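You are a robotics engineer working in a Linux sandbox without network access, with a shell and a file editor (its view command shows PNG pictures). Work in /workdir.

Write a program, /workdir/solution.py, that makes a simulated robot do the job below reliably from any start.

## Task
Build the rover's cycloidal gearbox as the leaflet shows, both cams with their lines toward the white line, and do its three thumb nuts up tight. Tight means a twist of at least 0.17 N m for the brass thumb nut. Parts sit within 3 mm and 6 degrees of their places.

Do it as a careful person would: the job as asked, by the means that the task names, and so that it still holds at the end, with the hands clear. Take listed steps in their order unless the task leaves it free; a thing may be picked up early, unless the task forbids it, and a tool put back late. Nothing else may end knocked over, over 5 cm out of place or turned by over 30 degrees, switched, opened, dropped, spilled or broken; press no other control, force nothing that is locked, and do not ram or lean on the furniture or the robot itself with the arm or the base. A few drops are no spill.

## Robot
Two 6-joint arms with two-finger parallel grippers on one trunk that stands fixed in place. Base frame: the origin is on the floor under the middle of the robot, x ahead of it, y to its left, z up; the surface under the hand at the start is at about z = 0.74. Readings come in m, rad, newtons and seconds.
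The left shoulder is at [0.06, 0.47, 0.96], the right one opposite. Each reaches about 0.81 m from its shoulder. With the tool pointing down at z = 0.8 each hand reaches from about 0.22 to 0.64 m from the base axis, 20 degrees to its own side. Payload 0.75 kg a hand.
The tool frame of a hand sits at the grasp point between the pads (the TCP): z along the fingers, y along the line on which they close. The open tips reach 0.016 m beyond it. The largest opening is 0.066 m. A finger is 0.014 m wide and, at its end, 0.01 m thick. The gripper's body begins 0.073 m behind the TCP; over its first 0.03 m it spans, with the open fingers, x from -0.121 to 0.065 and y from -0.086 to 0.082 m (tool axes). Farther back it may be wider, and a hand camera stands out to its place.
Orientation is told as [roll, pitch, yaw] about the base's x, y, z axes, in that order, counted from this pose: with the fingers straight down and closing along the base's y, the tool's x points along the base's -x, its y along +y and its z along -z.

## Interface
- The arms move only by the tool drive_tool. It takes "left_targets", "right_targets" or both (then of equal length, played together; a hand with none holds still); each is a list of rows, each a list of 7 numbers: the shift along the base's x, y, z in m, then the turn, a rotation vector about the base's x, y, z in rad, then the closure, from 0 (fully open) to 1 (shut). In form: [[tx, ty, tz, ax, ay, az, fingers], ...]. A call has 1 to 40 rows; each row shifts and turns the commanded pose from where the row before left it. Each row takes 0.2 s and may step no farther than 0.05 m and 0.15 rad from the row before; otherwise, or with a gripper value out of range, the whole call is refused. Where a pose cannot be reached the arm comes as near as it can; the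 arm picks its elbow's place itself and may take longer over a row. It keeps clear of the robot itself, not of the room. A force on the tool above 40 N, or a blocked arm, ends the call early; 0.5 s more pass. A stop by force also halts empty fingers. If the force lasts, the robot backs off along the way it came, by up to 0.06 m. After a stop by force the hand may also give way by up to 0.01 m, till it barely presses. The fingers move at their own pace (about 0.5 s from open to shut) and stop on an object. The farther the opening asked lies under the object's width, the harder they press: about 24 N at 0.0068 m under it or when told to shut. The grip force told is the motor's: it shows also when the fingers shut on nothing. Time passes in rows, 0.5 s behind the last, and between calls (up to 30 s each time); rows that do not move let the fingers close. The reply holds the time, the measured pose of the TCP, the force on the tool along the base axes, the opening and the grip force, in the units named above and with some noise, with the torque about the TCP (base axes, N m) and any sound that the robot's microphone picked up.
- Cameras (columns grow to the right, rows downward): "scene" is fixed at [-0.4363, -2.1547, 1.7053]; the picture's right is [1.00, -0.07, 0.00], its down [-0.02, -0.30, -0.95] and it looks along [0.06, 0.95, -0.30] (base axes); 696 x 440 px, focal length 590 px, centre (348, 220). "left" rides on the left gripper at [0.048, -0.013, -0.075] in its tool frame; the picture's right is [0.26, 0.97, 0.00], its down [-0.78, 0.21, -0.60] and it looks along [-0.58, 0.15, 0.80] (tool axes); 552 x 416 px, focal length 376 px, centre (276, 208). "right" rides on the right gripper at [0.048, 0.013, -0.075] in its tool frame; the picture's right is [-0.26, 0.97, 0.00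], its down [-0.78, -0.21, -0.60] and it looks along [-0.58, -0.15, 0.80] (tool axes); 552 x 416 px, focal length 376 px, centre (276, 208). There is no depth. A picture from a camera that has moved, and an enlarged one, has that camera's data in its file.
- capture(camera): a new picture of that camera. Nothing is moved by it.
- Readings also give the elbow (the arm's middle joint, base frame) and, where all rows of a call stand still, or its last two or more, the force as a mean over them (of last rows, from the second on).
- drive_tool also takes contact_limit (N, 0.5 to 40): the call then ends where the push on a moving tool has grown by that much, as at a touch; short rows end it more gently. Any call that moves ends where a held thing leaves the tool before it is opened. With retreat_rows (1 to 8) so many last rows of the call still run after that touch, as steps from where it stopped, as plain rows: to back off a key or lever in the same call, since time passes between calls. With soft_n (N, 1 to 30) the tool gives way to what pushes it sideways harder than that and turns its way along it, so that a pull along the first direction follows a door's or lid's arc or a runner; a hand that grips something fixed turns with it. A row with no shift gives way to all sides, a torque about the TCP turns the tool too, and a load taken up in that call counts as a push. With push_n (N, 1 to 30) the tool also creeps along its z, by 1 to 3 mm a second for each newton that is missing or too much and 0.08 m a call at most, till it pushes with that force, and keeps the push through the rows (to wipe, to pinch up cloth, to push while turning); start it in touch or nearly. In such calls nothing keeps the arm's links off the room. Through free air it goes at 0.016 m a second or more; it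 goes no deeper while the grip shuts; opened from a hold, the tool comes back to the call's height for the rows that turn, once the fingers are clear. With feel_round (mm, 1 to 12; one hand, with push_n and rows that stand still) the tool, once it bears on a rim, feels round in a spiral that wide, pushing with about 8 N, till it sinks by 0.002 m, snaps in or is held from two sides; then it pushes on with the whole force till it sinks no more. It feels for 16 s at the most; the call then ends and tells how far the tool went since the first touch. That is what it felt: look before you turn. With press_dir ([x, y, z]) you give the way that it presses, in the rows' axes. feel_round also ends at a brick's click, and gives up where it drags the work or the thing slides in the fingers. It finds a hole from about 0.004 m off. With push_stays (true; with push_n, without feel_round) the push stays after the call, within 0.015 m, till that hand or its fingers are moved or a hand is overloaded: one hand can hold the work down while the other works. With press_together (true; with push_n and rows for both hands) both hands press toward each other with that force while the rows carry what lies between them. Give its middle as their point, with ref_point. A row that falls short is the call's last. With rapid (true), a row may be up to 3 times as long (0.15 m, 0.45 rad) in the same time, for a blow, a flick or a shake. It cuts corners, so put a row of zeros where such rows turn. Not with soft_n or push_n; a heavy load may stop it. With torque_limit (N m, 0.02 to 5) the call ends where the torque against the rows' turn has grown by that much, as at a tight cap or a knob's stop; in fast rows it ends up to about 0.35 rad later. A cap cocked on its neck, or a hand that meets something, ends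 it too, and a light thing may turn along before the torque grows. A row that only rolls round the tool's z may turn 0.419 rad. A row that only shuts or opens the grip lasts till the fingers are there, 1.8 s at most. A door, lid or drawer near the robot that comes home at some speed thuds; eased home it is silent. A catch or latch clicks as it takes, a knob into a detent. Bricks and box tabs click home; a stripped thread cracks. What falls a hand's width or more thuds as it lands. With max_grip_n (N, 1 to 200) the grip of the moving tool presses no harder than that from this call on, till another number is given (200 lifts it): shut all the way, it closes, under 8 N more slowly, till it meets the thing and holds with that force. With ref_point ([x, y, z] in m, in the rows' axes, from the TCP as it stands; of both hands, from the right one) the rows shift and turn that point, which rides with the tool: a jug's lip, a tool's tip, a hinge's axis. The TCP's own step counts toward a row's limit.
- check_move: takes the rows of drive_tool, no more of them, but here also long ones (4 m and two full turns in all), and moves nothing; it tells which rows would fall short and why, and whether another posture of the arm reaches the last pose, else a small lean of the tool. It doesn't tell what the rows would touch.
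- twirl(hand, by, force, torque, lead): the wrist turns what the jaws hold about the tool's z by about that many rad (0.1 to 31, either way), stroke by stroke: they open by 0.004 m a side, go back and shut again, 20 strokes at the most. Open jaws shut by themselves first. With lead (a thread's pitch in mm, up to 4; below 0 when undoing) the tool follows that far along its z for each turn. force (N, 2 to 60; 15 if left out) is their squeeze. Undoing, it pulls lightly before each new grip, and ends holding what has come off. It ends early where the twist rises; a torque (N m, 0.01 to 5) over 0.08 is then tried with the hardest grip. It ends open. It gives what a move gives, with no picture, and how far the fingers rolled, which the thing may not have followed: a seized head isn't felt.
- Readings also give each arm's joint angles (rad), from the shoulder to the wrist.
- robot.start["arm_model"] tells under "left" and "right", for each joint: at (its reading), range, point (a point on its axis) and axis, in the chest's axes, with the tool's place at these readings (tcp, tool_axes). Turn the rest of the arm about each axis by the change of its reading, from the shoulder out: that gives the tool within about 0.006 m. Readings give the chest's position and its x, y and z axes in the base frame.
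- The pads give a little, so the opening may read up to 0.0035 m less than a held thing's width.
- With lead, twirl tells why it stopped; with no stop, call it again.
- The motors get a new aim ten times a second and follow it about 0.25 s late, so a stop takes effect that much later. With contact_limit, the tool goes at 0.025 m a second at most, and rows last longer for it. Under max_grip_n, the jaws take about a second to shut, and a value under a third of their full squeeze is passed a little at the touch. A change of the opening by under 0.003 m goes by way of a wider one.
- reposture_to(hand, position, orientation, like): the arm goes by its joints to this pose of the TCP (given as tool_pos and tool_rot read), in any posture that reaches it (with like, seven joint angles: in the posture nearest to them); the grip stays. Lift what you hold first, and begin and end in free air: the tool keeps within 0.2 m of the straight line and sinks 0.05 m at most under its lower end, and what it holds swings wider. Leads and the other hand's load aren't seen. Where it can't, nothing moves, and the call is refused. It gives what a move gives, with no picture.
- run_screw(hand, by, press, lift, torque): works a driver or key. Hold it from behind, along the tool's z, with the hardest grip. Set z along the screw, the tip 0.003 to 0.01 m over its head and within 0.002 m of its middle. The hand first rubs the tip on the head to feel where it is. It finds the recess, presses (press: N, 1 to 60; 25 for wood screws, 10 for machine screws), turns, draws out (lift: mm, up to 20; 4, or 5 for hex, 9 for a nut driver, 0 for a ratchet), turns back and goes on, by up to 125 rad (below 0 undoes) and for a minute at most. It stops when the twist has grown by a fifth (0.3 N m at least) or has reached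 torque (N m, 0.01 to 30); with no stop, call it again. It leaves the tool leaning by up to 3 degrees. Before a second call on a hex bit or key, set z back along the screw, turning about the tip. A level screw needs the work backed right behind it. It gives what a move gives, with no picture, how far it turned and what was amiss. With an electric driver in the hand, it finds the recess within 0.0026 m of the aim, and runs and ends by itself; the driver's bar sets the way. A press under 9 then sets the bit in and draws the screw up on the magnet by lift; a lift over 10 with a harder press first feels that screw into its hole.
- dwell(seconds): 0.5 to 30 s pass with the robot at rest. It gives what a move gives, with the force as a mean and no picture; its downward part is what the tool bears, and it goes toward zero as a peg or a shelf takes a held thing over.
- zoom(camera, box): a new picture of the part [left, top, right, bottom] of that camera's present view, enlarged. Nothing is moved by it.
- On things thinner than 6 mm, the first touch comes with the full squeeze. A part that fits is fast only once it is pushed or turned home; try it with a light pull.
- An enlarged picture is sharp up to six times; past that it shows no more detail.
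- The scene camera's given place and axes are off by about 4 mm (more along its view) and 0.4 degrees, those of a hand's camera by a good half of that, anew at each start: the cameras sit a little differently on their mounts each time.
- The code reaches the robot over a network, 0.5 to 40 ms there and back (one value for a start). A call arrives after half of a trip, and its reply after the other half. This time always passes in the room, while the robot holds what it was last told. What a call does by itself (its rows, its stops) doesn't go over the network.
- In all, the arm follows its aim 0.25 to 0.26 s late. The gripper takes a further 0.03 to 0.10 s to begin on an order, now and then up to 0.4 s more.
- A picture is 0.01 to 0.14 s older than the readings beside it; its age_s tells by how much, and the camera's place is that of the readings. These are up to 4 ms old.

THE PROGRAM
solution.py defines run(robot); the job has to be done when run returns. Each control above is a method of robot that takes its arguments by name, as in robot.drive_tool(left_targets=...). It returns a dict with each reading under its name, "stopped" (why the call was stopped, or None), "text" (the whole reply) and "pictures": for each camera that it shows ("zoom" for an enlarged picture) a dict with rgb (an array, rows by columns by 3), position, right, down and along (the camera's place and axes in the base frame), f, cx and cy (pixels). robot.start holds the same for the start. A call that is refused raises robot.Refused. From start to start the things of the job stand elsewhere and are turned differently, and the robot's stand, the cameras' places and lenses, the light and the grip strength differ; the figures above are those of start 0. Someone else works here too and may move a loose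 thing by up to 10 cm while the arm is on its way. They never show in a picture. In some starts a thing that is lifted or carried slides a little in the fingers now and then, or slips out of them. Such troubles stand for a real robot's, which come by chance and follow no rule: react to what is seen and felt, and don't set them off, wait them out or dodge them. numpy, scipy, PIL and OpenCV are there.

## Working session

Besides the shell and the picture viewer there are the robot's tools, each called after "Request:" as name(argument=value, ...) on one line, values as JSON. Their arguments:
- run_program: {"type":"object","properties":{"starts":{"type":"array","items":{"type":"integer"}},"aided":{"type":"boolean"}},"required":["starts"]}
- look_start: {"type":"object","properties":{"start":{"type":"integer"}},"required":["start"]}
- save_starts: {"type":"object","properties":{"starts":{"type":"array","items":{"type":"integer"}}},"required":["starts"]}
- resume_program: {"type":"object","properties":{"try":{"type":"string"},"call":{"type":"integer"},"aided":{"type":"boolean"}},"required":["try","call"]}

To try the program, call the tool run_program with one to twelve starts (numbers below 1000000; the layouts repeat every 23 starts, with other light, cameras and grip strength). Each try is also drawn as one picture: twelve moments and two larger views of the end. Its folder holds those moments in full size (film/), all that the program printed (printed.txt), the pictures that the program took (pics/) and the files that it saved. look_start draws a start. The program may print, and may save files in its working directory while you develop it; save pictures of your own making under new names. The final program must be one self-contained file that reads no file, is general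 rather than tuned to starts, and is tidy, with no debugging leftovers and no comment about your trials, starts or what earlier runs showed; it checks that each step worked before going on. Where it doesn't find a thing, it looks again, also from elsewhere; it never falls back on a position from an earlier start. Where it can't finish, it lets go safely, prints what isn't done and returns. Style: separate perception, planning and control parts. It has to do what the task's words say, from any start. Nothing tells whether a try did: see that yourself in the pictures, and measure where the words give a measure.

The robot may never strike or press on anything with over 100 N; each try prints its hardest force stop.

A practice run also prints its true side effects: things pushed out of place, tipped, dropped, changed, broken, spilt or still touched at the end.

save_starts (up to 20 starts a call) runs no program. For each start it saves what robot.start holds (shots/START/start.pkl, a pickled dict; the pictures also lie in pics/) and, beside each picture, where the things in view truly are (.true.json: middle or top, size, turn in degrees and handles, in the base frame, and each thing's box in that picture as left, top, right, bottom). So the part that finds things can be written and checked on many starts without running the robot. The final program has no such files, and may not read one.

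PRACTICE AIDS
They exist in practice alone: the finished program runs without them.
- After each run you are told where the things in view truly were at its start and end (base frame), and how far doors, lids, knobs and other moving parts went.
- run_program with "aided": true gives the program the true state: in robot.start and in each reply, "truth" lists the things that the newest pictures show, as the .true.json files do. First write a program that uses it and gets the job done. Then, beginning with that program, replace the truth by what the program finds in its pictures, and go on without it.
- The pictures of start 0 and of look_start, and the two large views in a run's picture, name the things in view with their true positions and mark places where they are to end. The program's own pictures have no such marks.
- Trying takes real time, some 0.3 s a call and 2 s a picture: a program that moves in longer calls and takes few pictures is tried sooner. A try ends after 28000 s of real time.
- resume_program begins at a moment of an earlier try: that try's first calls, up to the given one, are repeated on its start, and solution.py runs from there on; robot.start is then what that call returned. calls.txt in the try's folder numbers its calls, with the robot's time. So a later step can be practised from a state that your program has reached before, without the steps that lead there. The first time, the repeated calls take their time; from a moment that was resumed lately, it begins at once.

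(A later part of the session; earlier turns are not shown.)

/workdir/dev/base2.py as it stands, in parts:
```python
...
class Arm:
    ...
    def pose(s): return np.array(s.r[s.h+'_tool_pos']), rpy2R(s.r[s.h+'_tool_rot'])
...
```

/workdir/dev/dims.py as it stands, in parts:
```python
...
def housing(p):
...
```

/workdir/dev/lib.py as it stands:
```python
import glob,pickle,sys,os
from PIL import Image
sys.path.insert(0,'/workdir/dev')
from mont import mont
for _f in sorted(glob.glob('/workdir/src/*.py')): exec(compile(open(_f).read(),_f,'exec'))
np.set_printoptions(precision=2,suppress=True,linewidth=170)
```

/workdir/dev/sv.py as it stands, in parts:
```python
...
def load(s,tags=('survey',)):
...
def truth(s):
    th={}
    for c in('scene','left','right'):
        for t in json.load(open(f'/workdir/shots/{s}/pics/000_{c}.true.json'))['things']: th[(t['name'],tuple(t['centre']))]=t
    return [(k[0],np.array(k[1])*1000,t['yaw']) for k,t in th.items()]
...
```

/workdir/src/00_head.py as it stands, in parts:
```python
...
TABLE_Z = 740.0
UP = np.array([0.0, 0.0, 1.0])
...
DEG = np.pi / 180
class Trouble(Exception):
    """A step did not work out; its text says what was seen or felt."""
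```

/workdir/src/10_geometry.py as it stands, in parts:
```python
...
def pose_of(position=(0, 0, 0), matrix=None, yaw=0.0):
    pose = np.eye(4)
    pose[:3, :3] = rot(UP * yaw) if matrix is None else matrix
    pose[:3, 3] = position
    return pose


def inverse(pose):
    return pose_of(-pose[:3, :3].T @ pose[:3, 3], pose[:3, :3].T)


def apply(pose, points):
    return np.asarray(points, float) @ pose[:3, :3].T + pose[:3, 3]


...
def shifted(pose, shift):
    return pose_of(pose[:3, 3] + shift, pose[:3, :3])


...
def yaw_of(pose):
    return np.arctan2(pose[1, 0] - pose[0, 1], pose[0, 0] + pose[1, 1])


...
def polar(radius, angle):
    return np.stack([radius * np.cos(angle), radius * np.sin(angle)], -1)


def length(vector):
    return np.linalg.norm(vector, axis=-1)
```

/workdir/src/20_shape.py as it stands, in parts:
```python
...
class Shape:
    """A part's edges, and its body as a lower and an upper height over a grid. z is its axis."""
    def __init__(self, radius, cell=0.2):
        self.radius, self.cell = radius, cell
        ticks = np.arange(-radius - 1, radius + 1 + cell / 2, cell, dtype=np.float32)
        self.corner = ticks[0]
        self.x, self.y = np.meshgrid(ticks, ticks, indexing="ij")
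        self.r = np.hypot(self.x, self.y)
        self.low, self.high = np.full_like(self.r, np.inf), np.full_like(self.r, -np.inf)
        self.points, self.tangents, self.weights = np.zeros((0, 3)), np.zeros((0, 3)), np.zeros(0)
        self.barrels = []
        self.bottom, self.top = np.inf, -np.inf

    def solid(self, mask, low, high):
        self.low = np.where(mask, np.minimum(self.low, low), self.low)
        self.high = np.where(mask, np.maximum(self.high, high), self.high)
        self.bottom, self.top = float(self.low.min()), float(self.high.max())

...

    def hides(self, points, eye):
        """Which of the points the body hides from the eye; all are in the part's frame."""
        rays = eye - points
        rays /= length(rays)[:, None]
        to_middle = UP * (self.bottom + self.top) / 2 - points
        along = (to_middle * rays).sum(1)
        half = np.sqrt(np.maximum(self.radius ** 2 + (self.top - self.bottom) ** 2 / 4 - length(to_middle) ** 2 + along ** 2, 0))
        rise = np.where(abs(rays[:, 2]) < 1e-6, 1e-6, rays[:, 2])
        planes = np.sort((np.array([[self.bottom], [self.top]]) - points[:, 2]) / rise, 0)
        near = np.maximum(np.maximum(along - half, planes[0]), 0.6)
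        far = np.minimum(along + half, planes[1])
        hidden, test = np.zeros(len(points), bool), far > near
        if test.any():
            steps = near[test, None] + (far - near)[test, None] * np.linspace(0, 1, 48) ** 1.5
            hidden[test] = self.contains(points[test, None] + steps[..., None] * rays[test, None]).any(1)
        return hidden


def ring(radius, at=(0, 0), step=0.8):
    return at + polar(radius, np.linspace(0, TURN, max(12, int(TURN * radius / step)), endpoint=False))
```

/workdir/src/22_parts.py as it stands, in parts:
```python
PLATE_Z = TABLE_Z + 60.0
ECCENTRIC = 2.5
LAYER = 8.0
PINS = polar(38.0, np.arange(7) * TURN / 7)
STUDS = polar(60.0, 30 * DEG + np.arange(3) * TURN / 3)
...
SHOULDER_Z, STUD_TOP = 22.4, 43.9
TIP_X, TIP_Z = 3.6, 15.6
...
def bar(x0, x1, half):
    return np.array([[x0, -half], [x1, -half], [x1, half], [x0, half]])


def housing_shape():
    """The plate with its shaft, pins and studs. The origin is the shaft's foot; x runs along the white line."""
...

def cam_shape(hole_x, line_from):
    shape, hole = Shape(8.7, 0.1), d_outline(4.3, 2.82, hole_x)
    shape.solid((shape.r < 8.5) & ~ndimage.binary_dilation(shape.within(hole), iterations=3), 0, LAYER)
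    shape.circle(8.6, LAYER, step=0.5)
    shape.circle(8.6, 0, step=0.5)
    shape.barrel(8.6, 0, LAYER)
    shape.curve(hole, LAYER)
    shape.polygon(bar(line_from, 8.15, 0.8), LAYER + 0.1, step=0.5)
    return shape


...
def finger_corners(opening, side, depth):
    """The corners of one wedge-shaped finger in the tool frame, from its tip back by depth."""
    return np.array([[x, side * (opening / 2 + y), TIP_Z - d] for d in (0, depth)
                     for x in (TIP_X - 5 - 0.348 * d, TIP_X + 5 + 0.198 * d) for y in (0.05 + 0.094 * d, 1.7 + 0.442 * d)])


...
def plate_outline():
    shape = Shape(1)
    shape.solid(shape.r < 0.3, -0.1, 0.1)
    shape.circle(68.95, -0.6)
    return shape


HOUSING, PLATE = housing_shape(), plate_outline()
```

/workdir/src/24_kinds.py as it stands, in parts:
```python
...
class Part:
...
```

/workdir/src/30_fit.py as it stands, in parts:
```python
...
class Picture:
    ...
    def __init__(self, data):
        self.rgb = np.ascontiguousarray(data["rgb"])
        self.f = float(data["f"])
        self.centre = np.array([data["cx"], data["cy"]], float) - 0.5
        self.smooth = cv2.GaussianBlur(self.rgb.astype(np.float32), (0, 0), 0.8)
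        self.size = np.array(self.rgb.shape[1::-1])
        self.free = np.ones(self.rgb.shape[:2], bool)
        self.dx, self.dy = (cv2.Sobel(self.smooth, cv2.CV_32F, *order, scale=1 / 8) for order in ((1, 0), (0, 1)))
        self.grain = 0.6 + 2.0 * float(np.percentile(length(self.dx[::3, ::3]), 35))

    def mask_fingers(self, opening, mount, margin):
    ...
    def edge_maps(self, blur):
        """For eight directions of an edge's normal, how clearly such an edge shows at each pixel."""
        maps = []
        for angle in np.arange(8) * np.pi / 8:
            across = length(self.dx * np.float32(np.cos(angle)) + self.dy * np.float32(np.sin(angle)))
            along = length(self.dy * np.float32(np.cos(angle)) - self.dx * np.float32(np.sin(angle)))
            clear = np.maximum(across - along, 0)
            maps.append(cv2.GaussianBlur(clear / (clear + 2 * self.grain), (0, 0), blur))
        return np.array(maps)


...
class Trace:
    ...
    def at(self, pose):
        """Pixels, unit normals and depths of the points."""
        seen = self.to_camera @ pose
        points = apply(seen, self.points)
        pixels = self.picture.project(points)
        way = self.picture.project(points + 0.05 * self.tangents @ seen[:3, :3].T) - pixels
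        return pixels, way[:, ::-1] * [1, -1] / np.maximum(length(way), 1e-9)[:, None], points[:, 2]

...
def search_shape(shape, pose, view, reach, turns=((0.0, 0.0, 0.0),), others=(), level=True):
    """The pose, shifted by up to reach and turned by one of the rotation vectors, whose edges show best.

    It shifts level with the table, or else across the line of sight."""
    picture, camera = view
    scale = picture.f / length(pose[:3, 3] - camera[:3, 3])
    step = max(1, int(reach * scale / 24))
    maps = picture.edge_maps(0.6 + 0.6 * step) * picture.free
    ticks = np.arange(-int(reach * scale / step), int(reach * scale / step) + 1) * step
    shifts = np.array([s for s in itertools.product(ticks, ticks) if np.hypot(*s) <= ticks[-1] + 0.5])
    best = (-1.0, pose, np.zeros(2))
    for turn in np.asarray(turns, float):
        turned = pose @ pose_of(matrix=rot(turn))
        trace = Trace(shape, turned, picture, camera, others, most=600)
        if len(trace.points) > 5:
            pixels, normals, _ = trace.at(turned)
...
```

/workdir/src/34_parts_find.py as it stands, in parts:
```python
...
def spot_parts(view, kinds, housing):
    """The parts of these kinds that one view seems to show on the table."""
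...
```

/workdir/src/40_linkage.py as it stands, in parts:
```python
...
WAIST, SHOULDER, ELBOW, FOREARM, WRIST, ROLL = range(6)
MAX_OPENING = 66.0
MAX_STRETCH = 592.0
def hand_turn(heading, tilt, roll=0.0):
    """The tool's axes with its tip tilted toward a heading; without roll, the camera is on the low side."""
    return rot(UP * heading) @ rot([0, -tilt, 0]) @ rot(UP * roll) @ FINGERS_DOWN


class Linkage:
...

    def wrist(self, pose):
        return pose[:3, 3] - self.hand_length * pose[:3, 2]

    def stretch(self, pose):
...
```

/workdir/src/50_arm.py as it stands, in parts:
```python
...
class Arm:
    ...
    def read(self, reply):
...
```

```bash
cd /workdir && python - <<'EOF'
import re
def sub(f,a,b):
    s=open(f).read();assert s.count(a)==1,(f,a,s.count(a));open(f,'w').write(s.replace(a,b))
sub('src/10_geometry.py','''    return np.linalg.norm(vector, axis=-1)
''','''    return np.sqrt(dot(vector, vector))


def dot(a, b):
    return np.einsum("...i,...i", a, b)
''')
sub('src/30_fit.py','''        self.dx, self.dy = (cv2.Sobel(self.smooth, cv2.CV_32F, *order, scale=1 / 8) for order in ((1, 0), (0, 1)))
        self.grain = 0.6 + 2.0 * float(np.percentile(length(self.dx[::3, ::3]), 35))
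''','''        dx, dy = (cv2.Sobel(self.smooth, cv2.CV_32F, *order, scale=1 / 8) for order in ((1, 0), (0, 1)))
        self.slopes = np.array([dot(dx, dx), dot(dx, dy), dot(dy, dy)])
        self.grain = 0.6 + 2.0 * float(np.percentile(length(dx[::3, ::3]), 35))
        self.maps = {}
''')
sub('src/30_fit.py','''        maps = []
        for angle in np.arange(8) * np.pi / 8:
            across = length(self.dx * np.float32(np.cos(angle)) + self.dy * np.float32(np.sin(angle)))
            along = length(self.dy * np.float32(np.cos(angle)) - self.dx * np.float32(np.sin(angle)))
            clear = np.maximum(across - along, 0)
            maps.append(cv2.GaussianBlur(clear / (clear + 2 * self.grain), (0, 0), blur))
        return np.array(maps)
''','''        if blur not in self.maps:
            cos, sin = polar(1, np.arange(8) * np.pi / 8).T.astype(np.float32)
            across = np.sqrt(abs(np.tensordot(np.c_[cos * cos, 2 * cos * sin, sin * sin], self.slopes, 1)))
            clear = np.maximum(across - np.roll(across, 4, 0), 0)
            self.maps = {blur: np.array([cv2.GaussianBlur(each / (each + 2 * self.grain), (0, 0), blur) * self.free for each in clear])}
        return self.maps[blur]
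''')
sub('src/30_fit.py','picture.edge_maps(0.6 + 0.6 * step) * picture.free','picture.edge_maps(0.6 + 0.6 * step)')
sub('src/20_shape.py','''        self.bottom, self.top = np.inf, -np.inf
''','''        self.bottom, self.top = np.inf, -np.inf
        self.levels = None
''')
sub('src/20_shape.py','''    def hides(self, points, eye):''','''    def room(self, points):
        """How far the points are from the body and all that is under it; a gap from above counts threefold."""
        if self.levels is None:
            self.levels = [(top, ndimage.distance_transform_edt(self.high < top) * self.cell)
                           for top in np.unique(self.high[self.high > -np.inf])]
        inside = np.clip(points[..., :2], self.corner, -self.corner - self.cell)
        i, j = np.moveaxis(((inside - self.corner) / self.cell + 0.5).astype(int), -1, 0)
        beyond = np.maximum(length(points[..., :2]) - length(inside), 0)
        return np.min([np.hypot(aside[i, j] + beyond, 3 * np.maximum(points[..., 2] - top, 0)) for top, aside in self.levels], 0)

    def hides(self, points, eye):''')
sub('src/22_parts.py','''def cam_shape(''','''def stand_shape():
    """The foot and the motor under the housing's plate, in the housing's frame."""
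    shape = Shape(130, 1.0)
    shape.solid((abs(shape.x) < 88) & (abs(shape.y) < 83), -60, -48)
    shape.solid((shape.x > 0) & (shape.x < 116) & (abs(shape.y - 25) < 22), -50, -12)
    return shape


def cam_shape(''')
sub('src/22_parts.py','HOUSING, PLATE = housing_shape(), plate_outline()','HOUSING, STAND, PLATE = housing_shape(), stand_shape(), plate_outline()')
sub('src/40_linkage.py','''    def wrist(self, pose):
        return pose[:3, 3] - self.hand_length * pose[:3, 2]
''','''    def strain(self, poses):
        """How awkward each of many poses is for the arm; infinite where it cannot take the pose."""
        wrist = self.wrist(poses) - self.shoulder
        stretch, flat = length(wrist), length(wrist[..., :2])
        upper, fore = length(self.points[ELBOW] - self.shoulder), length(self.points[WRIST] - self.points[ELBOW])
        pitch = np.arctan2(wrist[..., 2], flat) - np.arccos(np.clip((stretch ** 2 + fore ** 2 - upper ** 2) / (2 * stretch * fore), -1, 1))
        out = wrist * [1, 1, 0] / flat[..., None]
        forearm = out * np.cos(pitch)[..., None] + UP * np.sin(pitch)[..., None]
        hinge = np.cross(forearm, poses[..., :3, 2])
        bend = np.arctan2(length(hinge), dot(forearm, poses[..., :3, 2]))
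        twist, roll = (np.arccos(np.clip(dot(hinge, axis) / length(hinge), -1, 1)) for axis in (np.cross(UP, out), poses[..., :3, 1]))
        possible = (stretch < MAX_STRETCH) & (stretch > 230) & (flat > 150) & (bend > 0.45) & (bend < 1.95) & (twist < 1.1) & (roll < 2.8)
        return np.where(possible, (np.maximum(stretch - 550, 0) / 60) ** 2 + 0.4 * twist ** 2 + 0.3 * (roll / 2.8) ** 4, np.inf)

    def wrist(self, pose):
        return pose[..., :3, 3] - self.hand_length * pose[..., :3, 2]
''')
EOF
cat >> src/34_parts_find.py <<'EOF'
def merge_sightings(sightings, known):
    """The parts that sightings from several views agree on best, as far as the known parts leave room for them."""
    groups = []
    for part in sorted(sightings, key=lambda part: -part.score):
        group = next((g for g in groups if g[0].kind is part.kind and length(g[0].pose[:2, 3] - part.pose[:2, 3]) < 12), None)
        groups.append([part]) if group is None else group.append(part)
    parts = list(known)
    for group in sorted(groups, key=lambda g: -g[0].score - 0.3 * sum(max(part.score - 0.62, 0) for part in g[1:4])):
        best = group[0]
        wanted = sum(part.kind is best.kind for part in parts) < best.kind.count
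        overlaps = any(length(part.pose[:2, 3] - best.pose[:2, 3]) < part.kind.shape.radius * 0.7 + best.kind.shape.radius * 0.7 + 8 for part in parts)
        if wanted and not overlaps and best.score > 0.6:
            best.pose[:2, 3] = np.median([part.pose[:2, 3] for part in group[:4]], 0)
            parts.append(Part(best.kind, pose_of((*best.pose[:2, 3], TABLE_Z), yaw=yaw_of(best.pose)), best.score))
    return parts


EOF
cat > dev/t8.py <<'EOF'
from sv import *
out={}
for s in map(int,sys.argv[1:]):
    views,H,arms=load(s);t0=time.time();parts=merge_sightings([p for v in views for p in spot_parts(v,KINDS,H)],[]);T=truth(s)
    miss=[n[:8] for n,p,_ in T if min(length(q.pose[:2,3]-p[:2]) for q in parts)>(8 if 'cover' not in n else 20)]
    far=max((min(length(p.pose[:2,3]-a.linkage.shoulder[:2]) for a in arms.values()),p.kind.name) for p in parts)
    print(s,len(parts),'%.0fs'%(time.time()-t0),'missed',miss,'low',[(p.kind.name,round(p.score,2)) for p in parts if p.score<.75],'far %.0f %s'%far,H[:2,3],flush=True)
    pickle.dump(([(p.kind.name,p.pose) for p in parts],H),open(f'/workdir/dev/lay{s}.pkl','wb'))
EOF
cd dev; (OMP_NUM_THREADS=1 python t8.py 0 2 3 5 6 &  OMP_NUM_THREADS=1 python t8.py 7 8 9 10 11; wait)
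```

```text
0 18 41s missed [] low [] far 712 thumb nut [450.48 -45.21]
7 18 42s missed [] low [] far 651 output hub [401.74 -98.11]
2 18 42s missed ['gold cam', 'ball bea', 'orange l', 'white ro', 'white ro', 'white ro', 'white ro', 'output h'] low [('roller', np.float64(0.74)), ('roller', np.float64(0.66))] far 657 thumb nut [397.3 -93.8]
8 18 43s missed ['ball bea'] low [('ball bearing', np.float64(0.68))] far 664 orange disc [453.02 -51.96]
3 18 42s missed ['orange l', 'ball bea', 'white ro', 'white ro', 'white ro'] low [] far 726 roller [ 498.63 -106.31]
9 18 44s missed [] low [] far 646 red cam [498.31  50.64]
5 18 44s missed ['gold cam', 'orange l', 'blue lob', 'white ro', 'white ro', 'output h', 'brass th', 'brass th', 'gearbox '] low [] far 681 blue disc [452.9   -5.81]
10 18 42s missed [] low [('output hub', np.float64(0.74))] far 726 output hub [497.14   4.29]
6 18 38s missed ['gearbox '] low [('thumb nut', np.float64(0.68))] far 638 output hub [401.36   0.73]
11 18 43s missed ['white ro'] low [('output hub', np.float64(0.75)), ('roller', np.float64(0.7))] far 639 ball bearing [451.38  49.04]
```

```bash
cd /workdir/dev && python -c "
from sv import *
for s in (2,5,3):
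    parts,H=pickle.load(open(f'lay{s}.pkl','rb'));T=truth(s);print(s,H[:2,3],yaw_of(H)/DEG)
    print('  '.join('%s%s%s'%(n[:3],np.round(p[:2]).astype(int),np.round(min((q[:2,3]-p[:2] for _,q in parts),key=length)).astype(int)) for n,p,_ in T))
    print(np.round(pickle.load(open(f'/workdir/runs/014_start{s}/log.pkl','rb'))[1][:24]*1e3).astype(int))
"
```

```text
2 [397.3 -93.8] -89.00917894884658
gol[521  11][-3  8]  bal[311 227][-11   5]  ora[534 255][-8  9]  red[ 469 -220][0 6]  bal[ 378 -255][4 6]  blu[ 304 -284][0 5]  whi[367 311][-10   5]  whi[435 126][-6  6]  whi[327 167][-7  4]  whi[ 288 -142][-1  4]  whi[514 -56][-2  6]  whi[522 334][-12   9]  out[315  73][-2 11]  gre[ 498 -336][13  6]  bra[ 531 -146][1 6]  bra[ 281 -359][2 5]
[  -20    -7     9     4    66   -43 -2874 -1087  4596     1    -1    -3    -1    -6    -3    46    -7   -43 -2637  -927  2718     4    -4     3]
5 [452.9   -5.81] -90.78861204142677
gol[507 317][ 7 -7]  bal[319 -24][ 4 -5]  ora[528 162][ 8 -7]  red[ 511 -175][ 3 -6]  blu[587  53][ 5 -8]  whi[439 364][ 7 -6]  whi[555 354][ 7 -6]  whi[308  42][ 4 -2]  out[491 258][ 8 -7]  gre[ 388 -284][ -9 -11]  bra[444 132][ 6 -5]  bra[ 361 -128][ 3 -4]  bra[610 -73][ 6 -7]  gea[766 -61][-150  -19]
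[  -11    -9     2    58   -31   -39  1593   595 -2224     0     0    -1   -14   -13     9     2     9    53   -71  -119  4312     5    -2     4]
3 [ 498.63 -106.31] -90.60670868481168
gol[406 128][ 3 -5]  bal[575  52][ 4 -7]  ora[641 266][ 7 -8]  red[ 492 -303][-3 -5]  bal[ 349 -394][-5 -7]  blu[ 328 -157][-1 -5]  whi[669  96][  7 -11]  whi[393 172][ 4 -5]  whi[435  23][ 2 -7]  whi[596 -38][  5 -11]  whi[446  87][ 4 -6]  whi[531 167][ 5 -9]  whi[468 225][ 5 -6]  out[342 -29][ 0 -6]  gre[ 546 -419][ 6 -2]  bra[ 500 -212][ 0 -6]
[   -6   -11     1    52   -26    52   533  3453 -1770     2    -3    -3   -12    -6    -1    -5    39   -33 -1059  1412  2015    -1    -3     3]
```

```bash
cd /workdir && cat > src/42_room.py <<'EOF'
# ======================================================================================
# Planning: the room that the hand has
# ======================================================================================

def outline_points(corners, step):
    return np.vstack([np.linspace(a, b, int(length(b - a) / step) + 1, endpoint=False) for a, b in zip(corners, np.roll(corners, -1, 0))])


def hand_points():
    """Points on the shut hand, how far each moves with the opening, and the margin that each needs."""
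    groups = []
    for side, depth in itertools.product((-1, 1), (0, 2.5, 5, 7.5, 10, 13, 16, 19, 22, 26, 30, 35, 41, 48, 56, 65, 75)):
        groups.append((outline_points(finger_corners(0, side, depth)[[4, 5, 7, 6]], max(3, depth / 5)), side / 2, max(depth - 15, 0) / 15))
    for x0, x1, half, z in ((-20, 20, 86, -73), (-20, 20, 86, -105), (20, 65, 34, -73), (20, 65, 34, -105), (-121, -20, 28, -92), (-121, -20, 28, -135)):
        groups.append((outline_points(np.c_[bar(x0, x1, half), np.full(4, z)], 12), 0, 8))
    for z in range(-125, -240, -25):
        groups.append((np.c_[ring(42, step=18), np.full(14, z)], 0, 10))
    return tuple(np.concatenate([np.broadcast_to(group[k], group[0].shape[:None if k == 0 else 1]) for group in groups]) for k in range(3))


HAND_POINTS, HAND_SPREAD, HAND_MARGINS = hand_points()


class Bench:
    """What is known to stand on the table."""

    def __init__(self):
        self.housing, self.parts = None, []

    def bodies(self, without=None):
        return [(HOUSING, self.housing)] + [(part.kind.shape, part.pose) for part in self.parts if part is not without]

    def loose(self, kind):
        return [part for part in self.parts if part.kind is kind and not part.placed]

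    def room(self, tools, openings, without=None, reach=0.0):
        """For each tool pose, how near the hand comes to anything. The leaflet stands behind x = reach at least."""
        local = HAND_POINTS + np.multiply.outer(np.broadcast_to(openings, len(tools)), np.outer(HAND_SPREAD, [0, 1, 0]))
        points = local @ tools[:, :3, :3].transpose(0, 2, 1) + tools[:, None, :3, 3] - np.outer(HAND_MARGINS / 2, UP)
        height = points[..., 2] - TABLE_Z
        gaps = np.minimum(3 * height, 0.88 * (max(self.housing[0, 3] + 178, reach) + 0.53 * height - points[..., 0]))
        for shape, pose in [(STAND, self.housing), *self.bodies(without)]:
            near = points[..., 2] < pose[2, 3] + shape.top + 8
            near[near] = length(points[near][:, :2] - pose[:2, 3]) < shape.radius + 20
            gaps[near] = np.minimum(gaps[near], shape.room(apply(inverse(pose), points[near])))
        return (gaps - HAND_MARGINS).min(1)

    def free_spots(self, part):
        """Places on the table where the part could stand well clear of all else."""
        radius = part.kind.shape.radius
        spots = self.housing[:2, 3] + list(itertools.product(range(-165, 130, 30), range(-330, 331, 30)))
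        x, y = (spots - self.housing[:2, 3]).T
        clear = (x > radius - 190) & (x < 150 - radius)
        clear &= STAND.room(apply(inverse(self.housing), np.c_[spots, np.full(len(spots), TABLE_Z)])) > radius + 22
        for other in self.parts:
            if other is not part:
                clear &= length(spots - other.pose[:2, 3]) > radius + other.kind.shape.radius + 22
        return spots[clear]


EOF
cat > src/44_plan.py <<'EOF'
# ======================================================================================
# Planning: which hand takes which part, and how
# ======================================================================================

CARRY_Z = PLATE_Z + 70.0
TILTS = np.array([-30, -20, -10, 0, 6, 12, 18, 24, 30, 36, 42, 48, 53]) * DEG


@dataclass(eq=False)
class Seat:
    """Where a part belongs in the housing's frame. Coming down, it meets what it fits on at the height mouth."""
    kind: Kind
    pose: np.ndarray
    mouth: float


def seat_at(kind, x, y, z, mouth, yaw=0.0):
    return Seat(kind, pose_of((x, y, z), yaw=yaw), mouth)


STEPS = [
    [seat_at(GOLD_CAM, ECCENTRIC, 0, 0, 15.8)],
    [seat_at(BEARING, ECCENTRIC, 0, 0, LAYER)],
    [seat_at(ORANGE_DISC, ECCENTRIC, 0, 0, LAYER)],
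    [seat_at(RED_CAM, -ECCENTRIC, 0, LAYER, 15.8)],
    [seat_at(BEARING, -ECCENTRIC, 0, LAYER, 2 * LAYER)],
    [seat_at(BLUE_DISC, -ECCENTRIC, 0, LAYER, 2 * LAYER)],
    [seat_at(ROLLER, *PINS[k], 0, 21.0) for k in (0, 3, 5, 2, 4, 1, 6)],
    [seat_at(HUB, 0, 0, 1.1, 2 * LAYER)],
    [seat_at(COVER, 0, 0, SHOULDER_Z, STUD_TOP, 30 * DEG)],
    [seat_at(NUT, *stud, SHOULDER_Z + LAYER, STUD_TOP) for stud in STUDS],
]


@dataclass(eq=False)
class Grip:
    """A way to hold a part. Grips of one family differ only by the part's symmetry."""
    pose: np.ndarray    # the tool's pose in the part's frame
    width: float
    opening: float      # how far the fingers open on their way down
    tip: float          # the height of the fingertips on the part
    family: int
    cost: float


def grips_of(kind, *holds):
    """Each hold gives width, opening, first heading, heading step, the pads' middle, tip height and cost."""
    grips, families = [], {}
    for number, (width, opening, first, step, middle, tip, cost) in enumerate(holds):
        for heading, tilt in itertools.product(range(first, first + 360, step), TILTS):
            turn = hand_turn(0, tilt)
            position = np.array([*middle, 0]) - turn @ [TIP_X, 0, TIP_Z - 3]
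            position[2] = tip - (finger_corners(0, 1, 0) @ turn.T)[:, 2].min()
            family = families.setdefault((number, tilt, heading % round(kind.period / DEG) if kind.period else 0), len(families))
            grips.append(Grip(pose_of(yaw=heading * DEG) @ pose_of(position, turn), width, opening, tip, family, cost + (tilt / 0.5) ** 2))
    return grips


def disc_holds(valley):
    lobes = [(64.2, MAX_OPENING, valley, 60, (along, 0), tip, 0.6 + 0.05 * along ** 2 + tip / 8) for along in (-3, 0, 3) for tip in (1.2, 3)]
    return lobes + [(56.0, 62, valley + 30, 60, (0, 0), tip, tip / 8) for tip in (1.2, 3)]


GRIPS = {kind: grips_of(kind, *holds) for kind, holds in {
    GOLD_CAM: [(17.2, 26, 0, 15, (0, 0), 1.2, 0)],
    RED_CAM: [(17.2, 26, 0, 15, (0, 0), 1.2, 0)],
    BEARING: [(25.1, 34, 0, 15, (0, 0), 1.2, 0)],
    ORANGE_DISC: disc_holds(0),
    BLUE_DISC: disc_holds(30),
    ROLLER: [(16.0, 25, 0, 15, (0, 0), 12.5, 0)],
    HUB: [(18.9, 29, 0, 60, (0, 0), 32, 0)],
    COVER: [(47.2, 51, first, 120, (4.5 * side, 0), 1.5, 0) for first, side in ((0, 1), (180, -1))]
    + [(13.1, 18, first, 120, (0, 40.6 * side), 1.2, 0.8) for first, side in ((90, 1), (270, -1))],
    NUT: [(24.4, 34, 0, 15, (0, 0), 6.0, 0)],
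}.items()}


@dataclass(eq=False)
class Move:
    """One hand takes a part to a seat, where it lets go drop above it, or else to a place on the table."""
    cost: float
    arm: object
    part: Part
    grip: Grip
    goal: np.ndarray
    seat: Seat = None
    drop: float = 0.0


class Planner:
    def __init__(self, arms, bench):
        self.arms, self.bench = arms, bench

    def strains(self, arm, kind, places):
        """For each of the part's places and each grip, the strain of standing there and of carrying the part above it."""
        tools = places[..., None, :, :] @ np.array([grip.pose for grip in GRIPS[kind]])
        raised = tools.copy()
        raised[..., 2, 3] += np.maximum(CARRY_Z - places[..., None, 2, 3], 0)
        return arm.linkage.strain(tools) + np.where(np.isfinite(arm.linkage.strain(raised)), 0, np.inf)

    def costs(self, arm, part, place, leaving):
        """For each grip, the cost of taking the part from a place or leaving it there."""
        grips = GRIPS[part.kind]
        costs = self.strains(arm, part.kind, place) + [grip.cost for grip in grips]
        chosen = np.flatnonzero(np.isfinite(costs))
        if len(chosen):
            tools = place @ np.array([grips[k].pose for k in chosen])
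            openings = [min(grips[k].width + 2, MAX_OPENING) if leaving else grips[k].opening for k in chosen]
            room = self.bench.room(tools, openings, part, place[0, 3] + part.kind.shape.radius + 8)
            costs[chosen] += np.where(room > 0.3, (1.2 / np.maximum(room, 0.3)) ** 2, np.inf)
        return costs

    def seat_costs(self, arm, part, seat):
        """For each grip, the cost of seating the part, and how far above its seat it is best let go."""
        drops = np.array([drop for drop in (0, 1.5, 3, 4.5) if seat.mouth - seat.pose[2, 3] - drop > 3])
        costs = np.array([self.costs(arm, part, shifted(self.bench.housing @ seat.pose, UP * drop), True) + 0.2 * drop for drop in drops])
        return costs.min(0), drops[costs.argmin(0)]

    def pair(self, arm, part, taking, leaving, place):
        """The best move from the costs of each grip at both ends, and the grip at its far end."""
        grips = GRIPS[part.kind]
        totals = taking + family_best(part.kind, leaving)
        first = totals.argmin()
        second = np.where([grip.family == grips[first].family for grip in grips], leaving, np.inf).argmin()
        return Move(totals[first], arm, part, grips[first], place @ grips[second].pose @ inverse(grips[first].pose)), second

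    def direct(self, part, seat, seating):
        moves = []
        for arm in self.arms:
            move, second = self.pair(arm, part, self.costs(arm, part, part.pose, False), seating[arm][0], self.bench.housing @ seat.pose)
            move.seat, move.drop = seat, seating[arm][1][second]
            moves.append(move)
        return min(moves, key=lambda move: move.cost)

    def staged(self, part, seating):
        """The best move to a free place on the table, its cost counting the move from there to the seat."""
        kind, spots = part.kind, self.bench.free_spots(part)
        yaws = np.arange(0, kind.period or 1, min(kind.period / 3, 30 * DEG) or 1)
        places = np.array([pose_of((*spot, TABLE_Z), yaw=yaw) for spot in spots for yaw in yaws])
        taking = {arm: self.costs(arm, part, part.pose, False) for arm in self.arms}
        strains = {arm: self.strains(arm, kind, places) + [grip.cost for grip in GRIPS[kind]] for arm in self.arms}
        hopes = sum(np.min([(strains[arm] + family_best(kind, end[arm])).min(1) for arm in self.arms], 0)
                    for end in (taking, {arm: seating[arm][0] for arm in self.arms}))
        moves = []
        for place in places[np.argsort(hopes + length(places[:, :2, 3] - part.pose[:2, 3]) / 2000)[:12]]:
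            there = {arm: self.costs(arm, part, place, False) for arm in self.arms}
            onward = min((there[arm] + family_best(kind, seating[arm][0])).min() for arm in self.arms)
            for arm in self.arms:
                move = self.pair(arm, part, taking[arm], there[arm], place)[0]
                move.cost = 0.4 * move.cost + onward + 1.5
                moves.append(move)
        return min(moves, key=lambda move: move.cost)

    def next_move(self, seat, may_stage=True):
        """The best move toward filling a seat."""
        parts = self.bench.loose(seat.kind)
        seating = {arm: self.seat_costs(arm, parts[0], seat) for arm in self.arms}
        best = min((self.direct(part, seat, seating) for part in parts), key=lambda move: move.cost)
        if best.cost > (3 if may_stage else 1e6):
            best = min(best, self.staged(best.part, seating), key=lambda move: move.cost)
        if not np.isfinite(best.cost):
            raise Trouble(f"there is no way to bring the {seat.kind.name} to its seat")
        return best


def family_best(kind, costs):
    """For each grip, the least cost in its family."""
    families = np.array([grip.family for grip in GRIPS[kind]])
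    best = np.full(families.max() + 1, np.inf)
    np.minimum.at(best, families, costs)
    return best[families]


EOF
cat > dev/t9.py <<'EOF'
from sv import *
KN={k.name:k for k in KINDS}
for s in map(int,sys.argv[1:]):
    _,_,arms=load(s,());parts,H=pickle.load(open(f'lay{s}.pkl','rb'));b=Bench();b.housing=H;b.parts=[Part(KN[n],P) for n,P in parts];pl=Planner(list(arms.values()),b);t0=time.time();txt=''
    for seat in sum(STEPS,[]):
        txt+=' '+seat.kind.name[:3]
        for k in range(3):
            try: m=pl.next_move(seat,k==0)
            except Trouble as e: txt+='!!';m=None;break
            tilt=np.arcsin(m.grip.pose[2,0])/DEG
            txt+='%s%s%d/%.1f'%('>' if k else ':',m.arm.side[0],round(-tilt),m.cost)+('d%.0f'%m.drop if m.drop and seat.kind is not ROLLER else '')+('w%d'%m.grip.width if seat.kind in(ORANGE_DISC,BLUE_DISC,COVER) else '')
            m.part.pose=m.goal
            if m.seat: m.part.placed=True;break
        if m is None: p=b.loose(seat.kind)[0];p.pose=H@seat.pose;p.placed=True
    print(s,np.round(H[:2,3],-1),'%.0fs'%(time.time()-t0),txt,flush=True)
EOF
cd dev; (OMP_NUM_THREADS=1 python t9.py 0 2 3 5 6 &  OMP_NUM_THREADS=1 python t9.py 7 8 9 10 11; wait)
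```

```text
0 [450. -50.] 34s  gol:l-20/1.9 bal:r6/0.3 ora:l42/6.0w56>r-10/2.2w64 red:r6/0.4 bal:r6/0.4 blu:r6/2.1d2w56 rol:r18/1.1 rol:r24/2.0 rol:l-20/2.2 rol:l18/3.0>r18/1.0 rol:l12/1.2 rol:l12/2.3>r12/0.7 rol:l-20/2.6 out:l24/1.8 cov:r6/0.3w47 thu:r6/0.1 thu:l18/1.0 thu:l42/3.6>r0/0.0
7 [ 400. -100.] 41s  gol:l18/2.2>r0/0.2 bal:r0/0.2 ora:r18/2.7w64 red:r0/0.2 bal:l24/2.0 blu:r6/2.0d2w56 rol:r12/0.7 rol:r24/2.1 rol:l-20/2.4 rol:l6/1.7>r0/0.1 rol:l18/1.4 rol:l0/1.6>r0/0.1 rol:l0/1.6>r0/0.1 out:r24/1.6 cov:r0/0.1w47 thu:r0/0.0 thu:r0/0.4 thu:r12/0.5
8 [450. -50.] 33s  gol:r6/0.3 bal:l24/2.0 ora!! red:r6/0.4 bal:l0/1.9>r6/0.3 blu:r6/2.1d2w56 rol:r30/2.5 rol:l-20/2.5 rol:l-20/2.3 rol:l24/3.2>r18/1.0 rol:l18/1.2 rol:l0/1.9>r6/0.4 rol:l24/2.9 out:l-30/2.5 cov:r6/0.2w47 thu:r6/0.1 thu:l18/1.0 thu:r12/0.4
2 [400. -90.] 44s  gol:l-20/2.4>r0/0.2 bal:r0/0.2 ora:l0/4.6w56>r18/2.9w64 red:r0/0.3 bal:l24/2.1 blu:r0/2.0d4w56 rol:r0/0.2 rol:r18/1.8 rol:r24/1.9 rol:l0/1.7>r0/0.1 rol:l18/1.2 rol:l0/1.6>r0/0.1 rol:l0/1.6>r0/0.1 out:r12/0.5 cov:r0/0.1w47 thu:r6/0.2 thu:r0/0.4 thu:r24/1.6
9 [500.  50.] 36s  gol:l12/0.7 bal:l18/1.2 ora:l18/6.2d4w64 red:r-20/2.8>l12/0.7 bal:r30/2.8 blu:r-30/4.8d3w56 rol:l-20/1.5 rol:l-10/1.6 rol:l6/0.3 rol:l-20/1.6 rol:l12/1.0 rol:l-20/1.6 rol:l18/1.5 out:l12/0.5 cov:r36/3.6w47 thu:r30/2.4 thu:l12/0.4 thu:l6/0.1
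3 [ 500. -110.] 58s  gol:l0/2.0>r6/0.4 bal:r6/0.4 ora:l18/4.5w56>r-10/2.4w64 red:r6/0.3 bal:l30/3.0>r6/0.4 blu:r6/2.0d2w56 rol:r12/0.7 rol:l0/2.8>r12/1.3 rol:l0/1.8>r6/0.3 rol:l0/2.2>r12/0.7 rol:l6/2.8>r6/1.3 rol!! rol:l48/4.2>r0/0.1 out:r6/0.1 cov:r6/0.2w47 thu:r6/0.1 thu:r18/1.0 thu!!
10 [500.   0.] 39s  gol:l18/1.4 bal:r-20/1.7 ora:l24/6.9w56>r-30/4.5w64 red:r0/2.9>l18/1.2 bal:l30/2.7 blu:r-30/3.5w56 rol:r18/1.1 rol:l-20/2.3 rol:l18/1.7 rol:l24/2.7 rol:l12/1.1 rol:l30/2.7 rol:l18/2.1 out:r48/5.5>l-20/1.4 cov:r24/1.6w47 thu:r18/1.0 thu:r36/3.7 thu:r12/0.6
5 [450. -10.] 24s  gol:l12/0.9 bal:r12/0.7 ora:l18/6.2d4w64 red:r12/0.9 bal:l12/0.8 blu!! rol:r6/0.4 rol:l-10/1.7 rol:l6/0.5 rol:l18/2.1 rol:l6/1.1 rol:l24/1.9 rol:l-20/1.7 out:l18/0.9 cov:r12/0.8w47 thu:r6/0.3 thu:l12/0.4 thu:r30/2.4
6 [400.   0.] 20s  gol:l6/0.5 bal:l6/0.4 ora:r-10/2.3w64 red:r6/0.4 bal:l6/0.4 blu:r6/2.1d2w56 rol:l12/0.7 rol:l-10/1.0 rol:l0/0.2 rol:l12/0.7 rol:l0/0.9 rol:l18/0.9 rol:l6/0.5 out:l30/2.7 cov:r6/0.3w47 thu:r6/0.1 thu:l6/0.1 thu:l0/0.0
11 [450.  50.] 40s  gol:l6/0.4 bal:l12/0.6 ora:l6/3.6w64 red:r0/1.9>l6/0.3 bal:r24/1.8 blu:l-20/3.4d3w56 rol:l12/0.6 rol:l0/0.9 rol:l0/0.2 rol:l12/0.6 rol:l0/0.9 rol:l12/0.6 rol!! out:l24/1.9 cov:r24/1.9w47 thu:r18/1.0 thu:l6/0.1 thu:r12/0.7
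```

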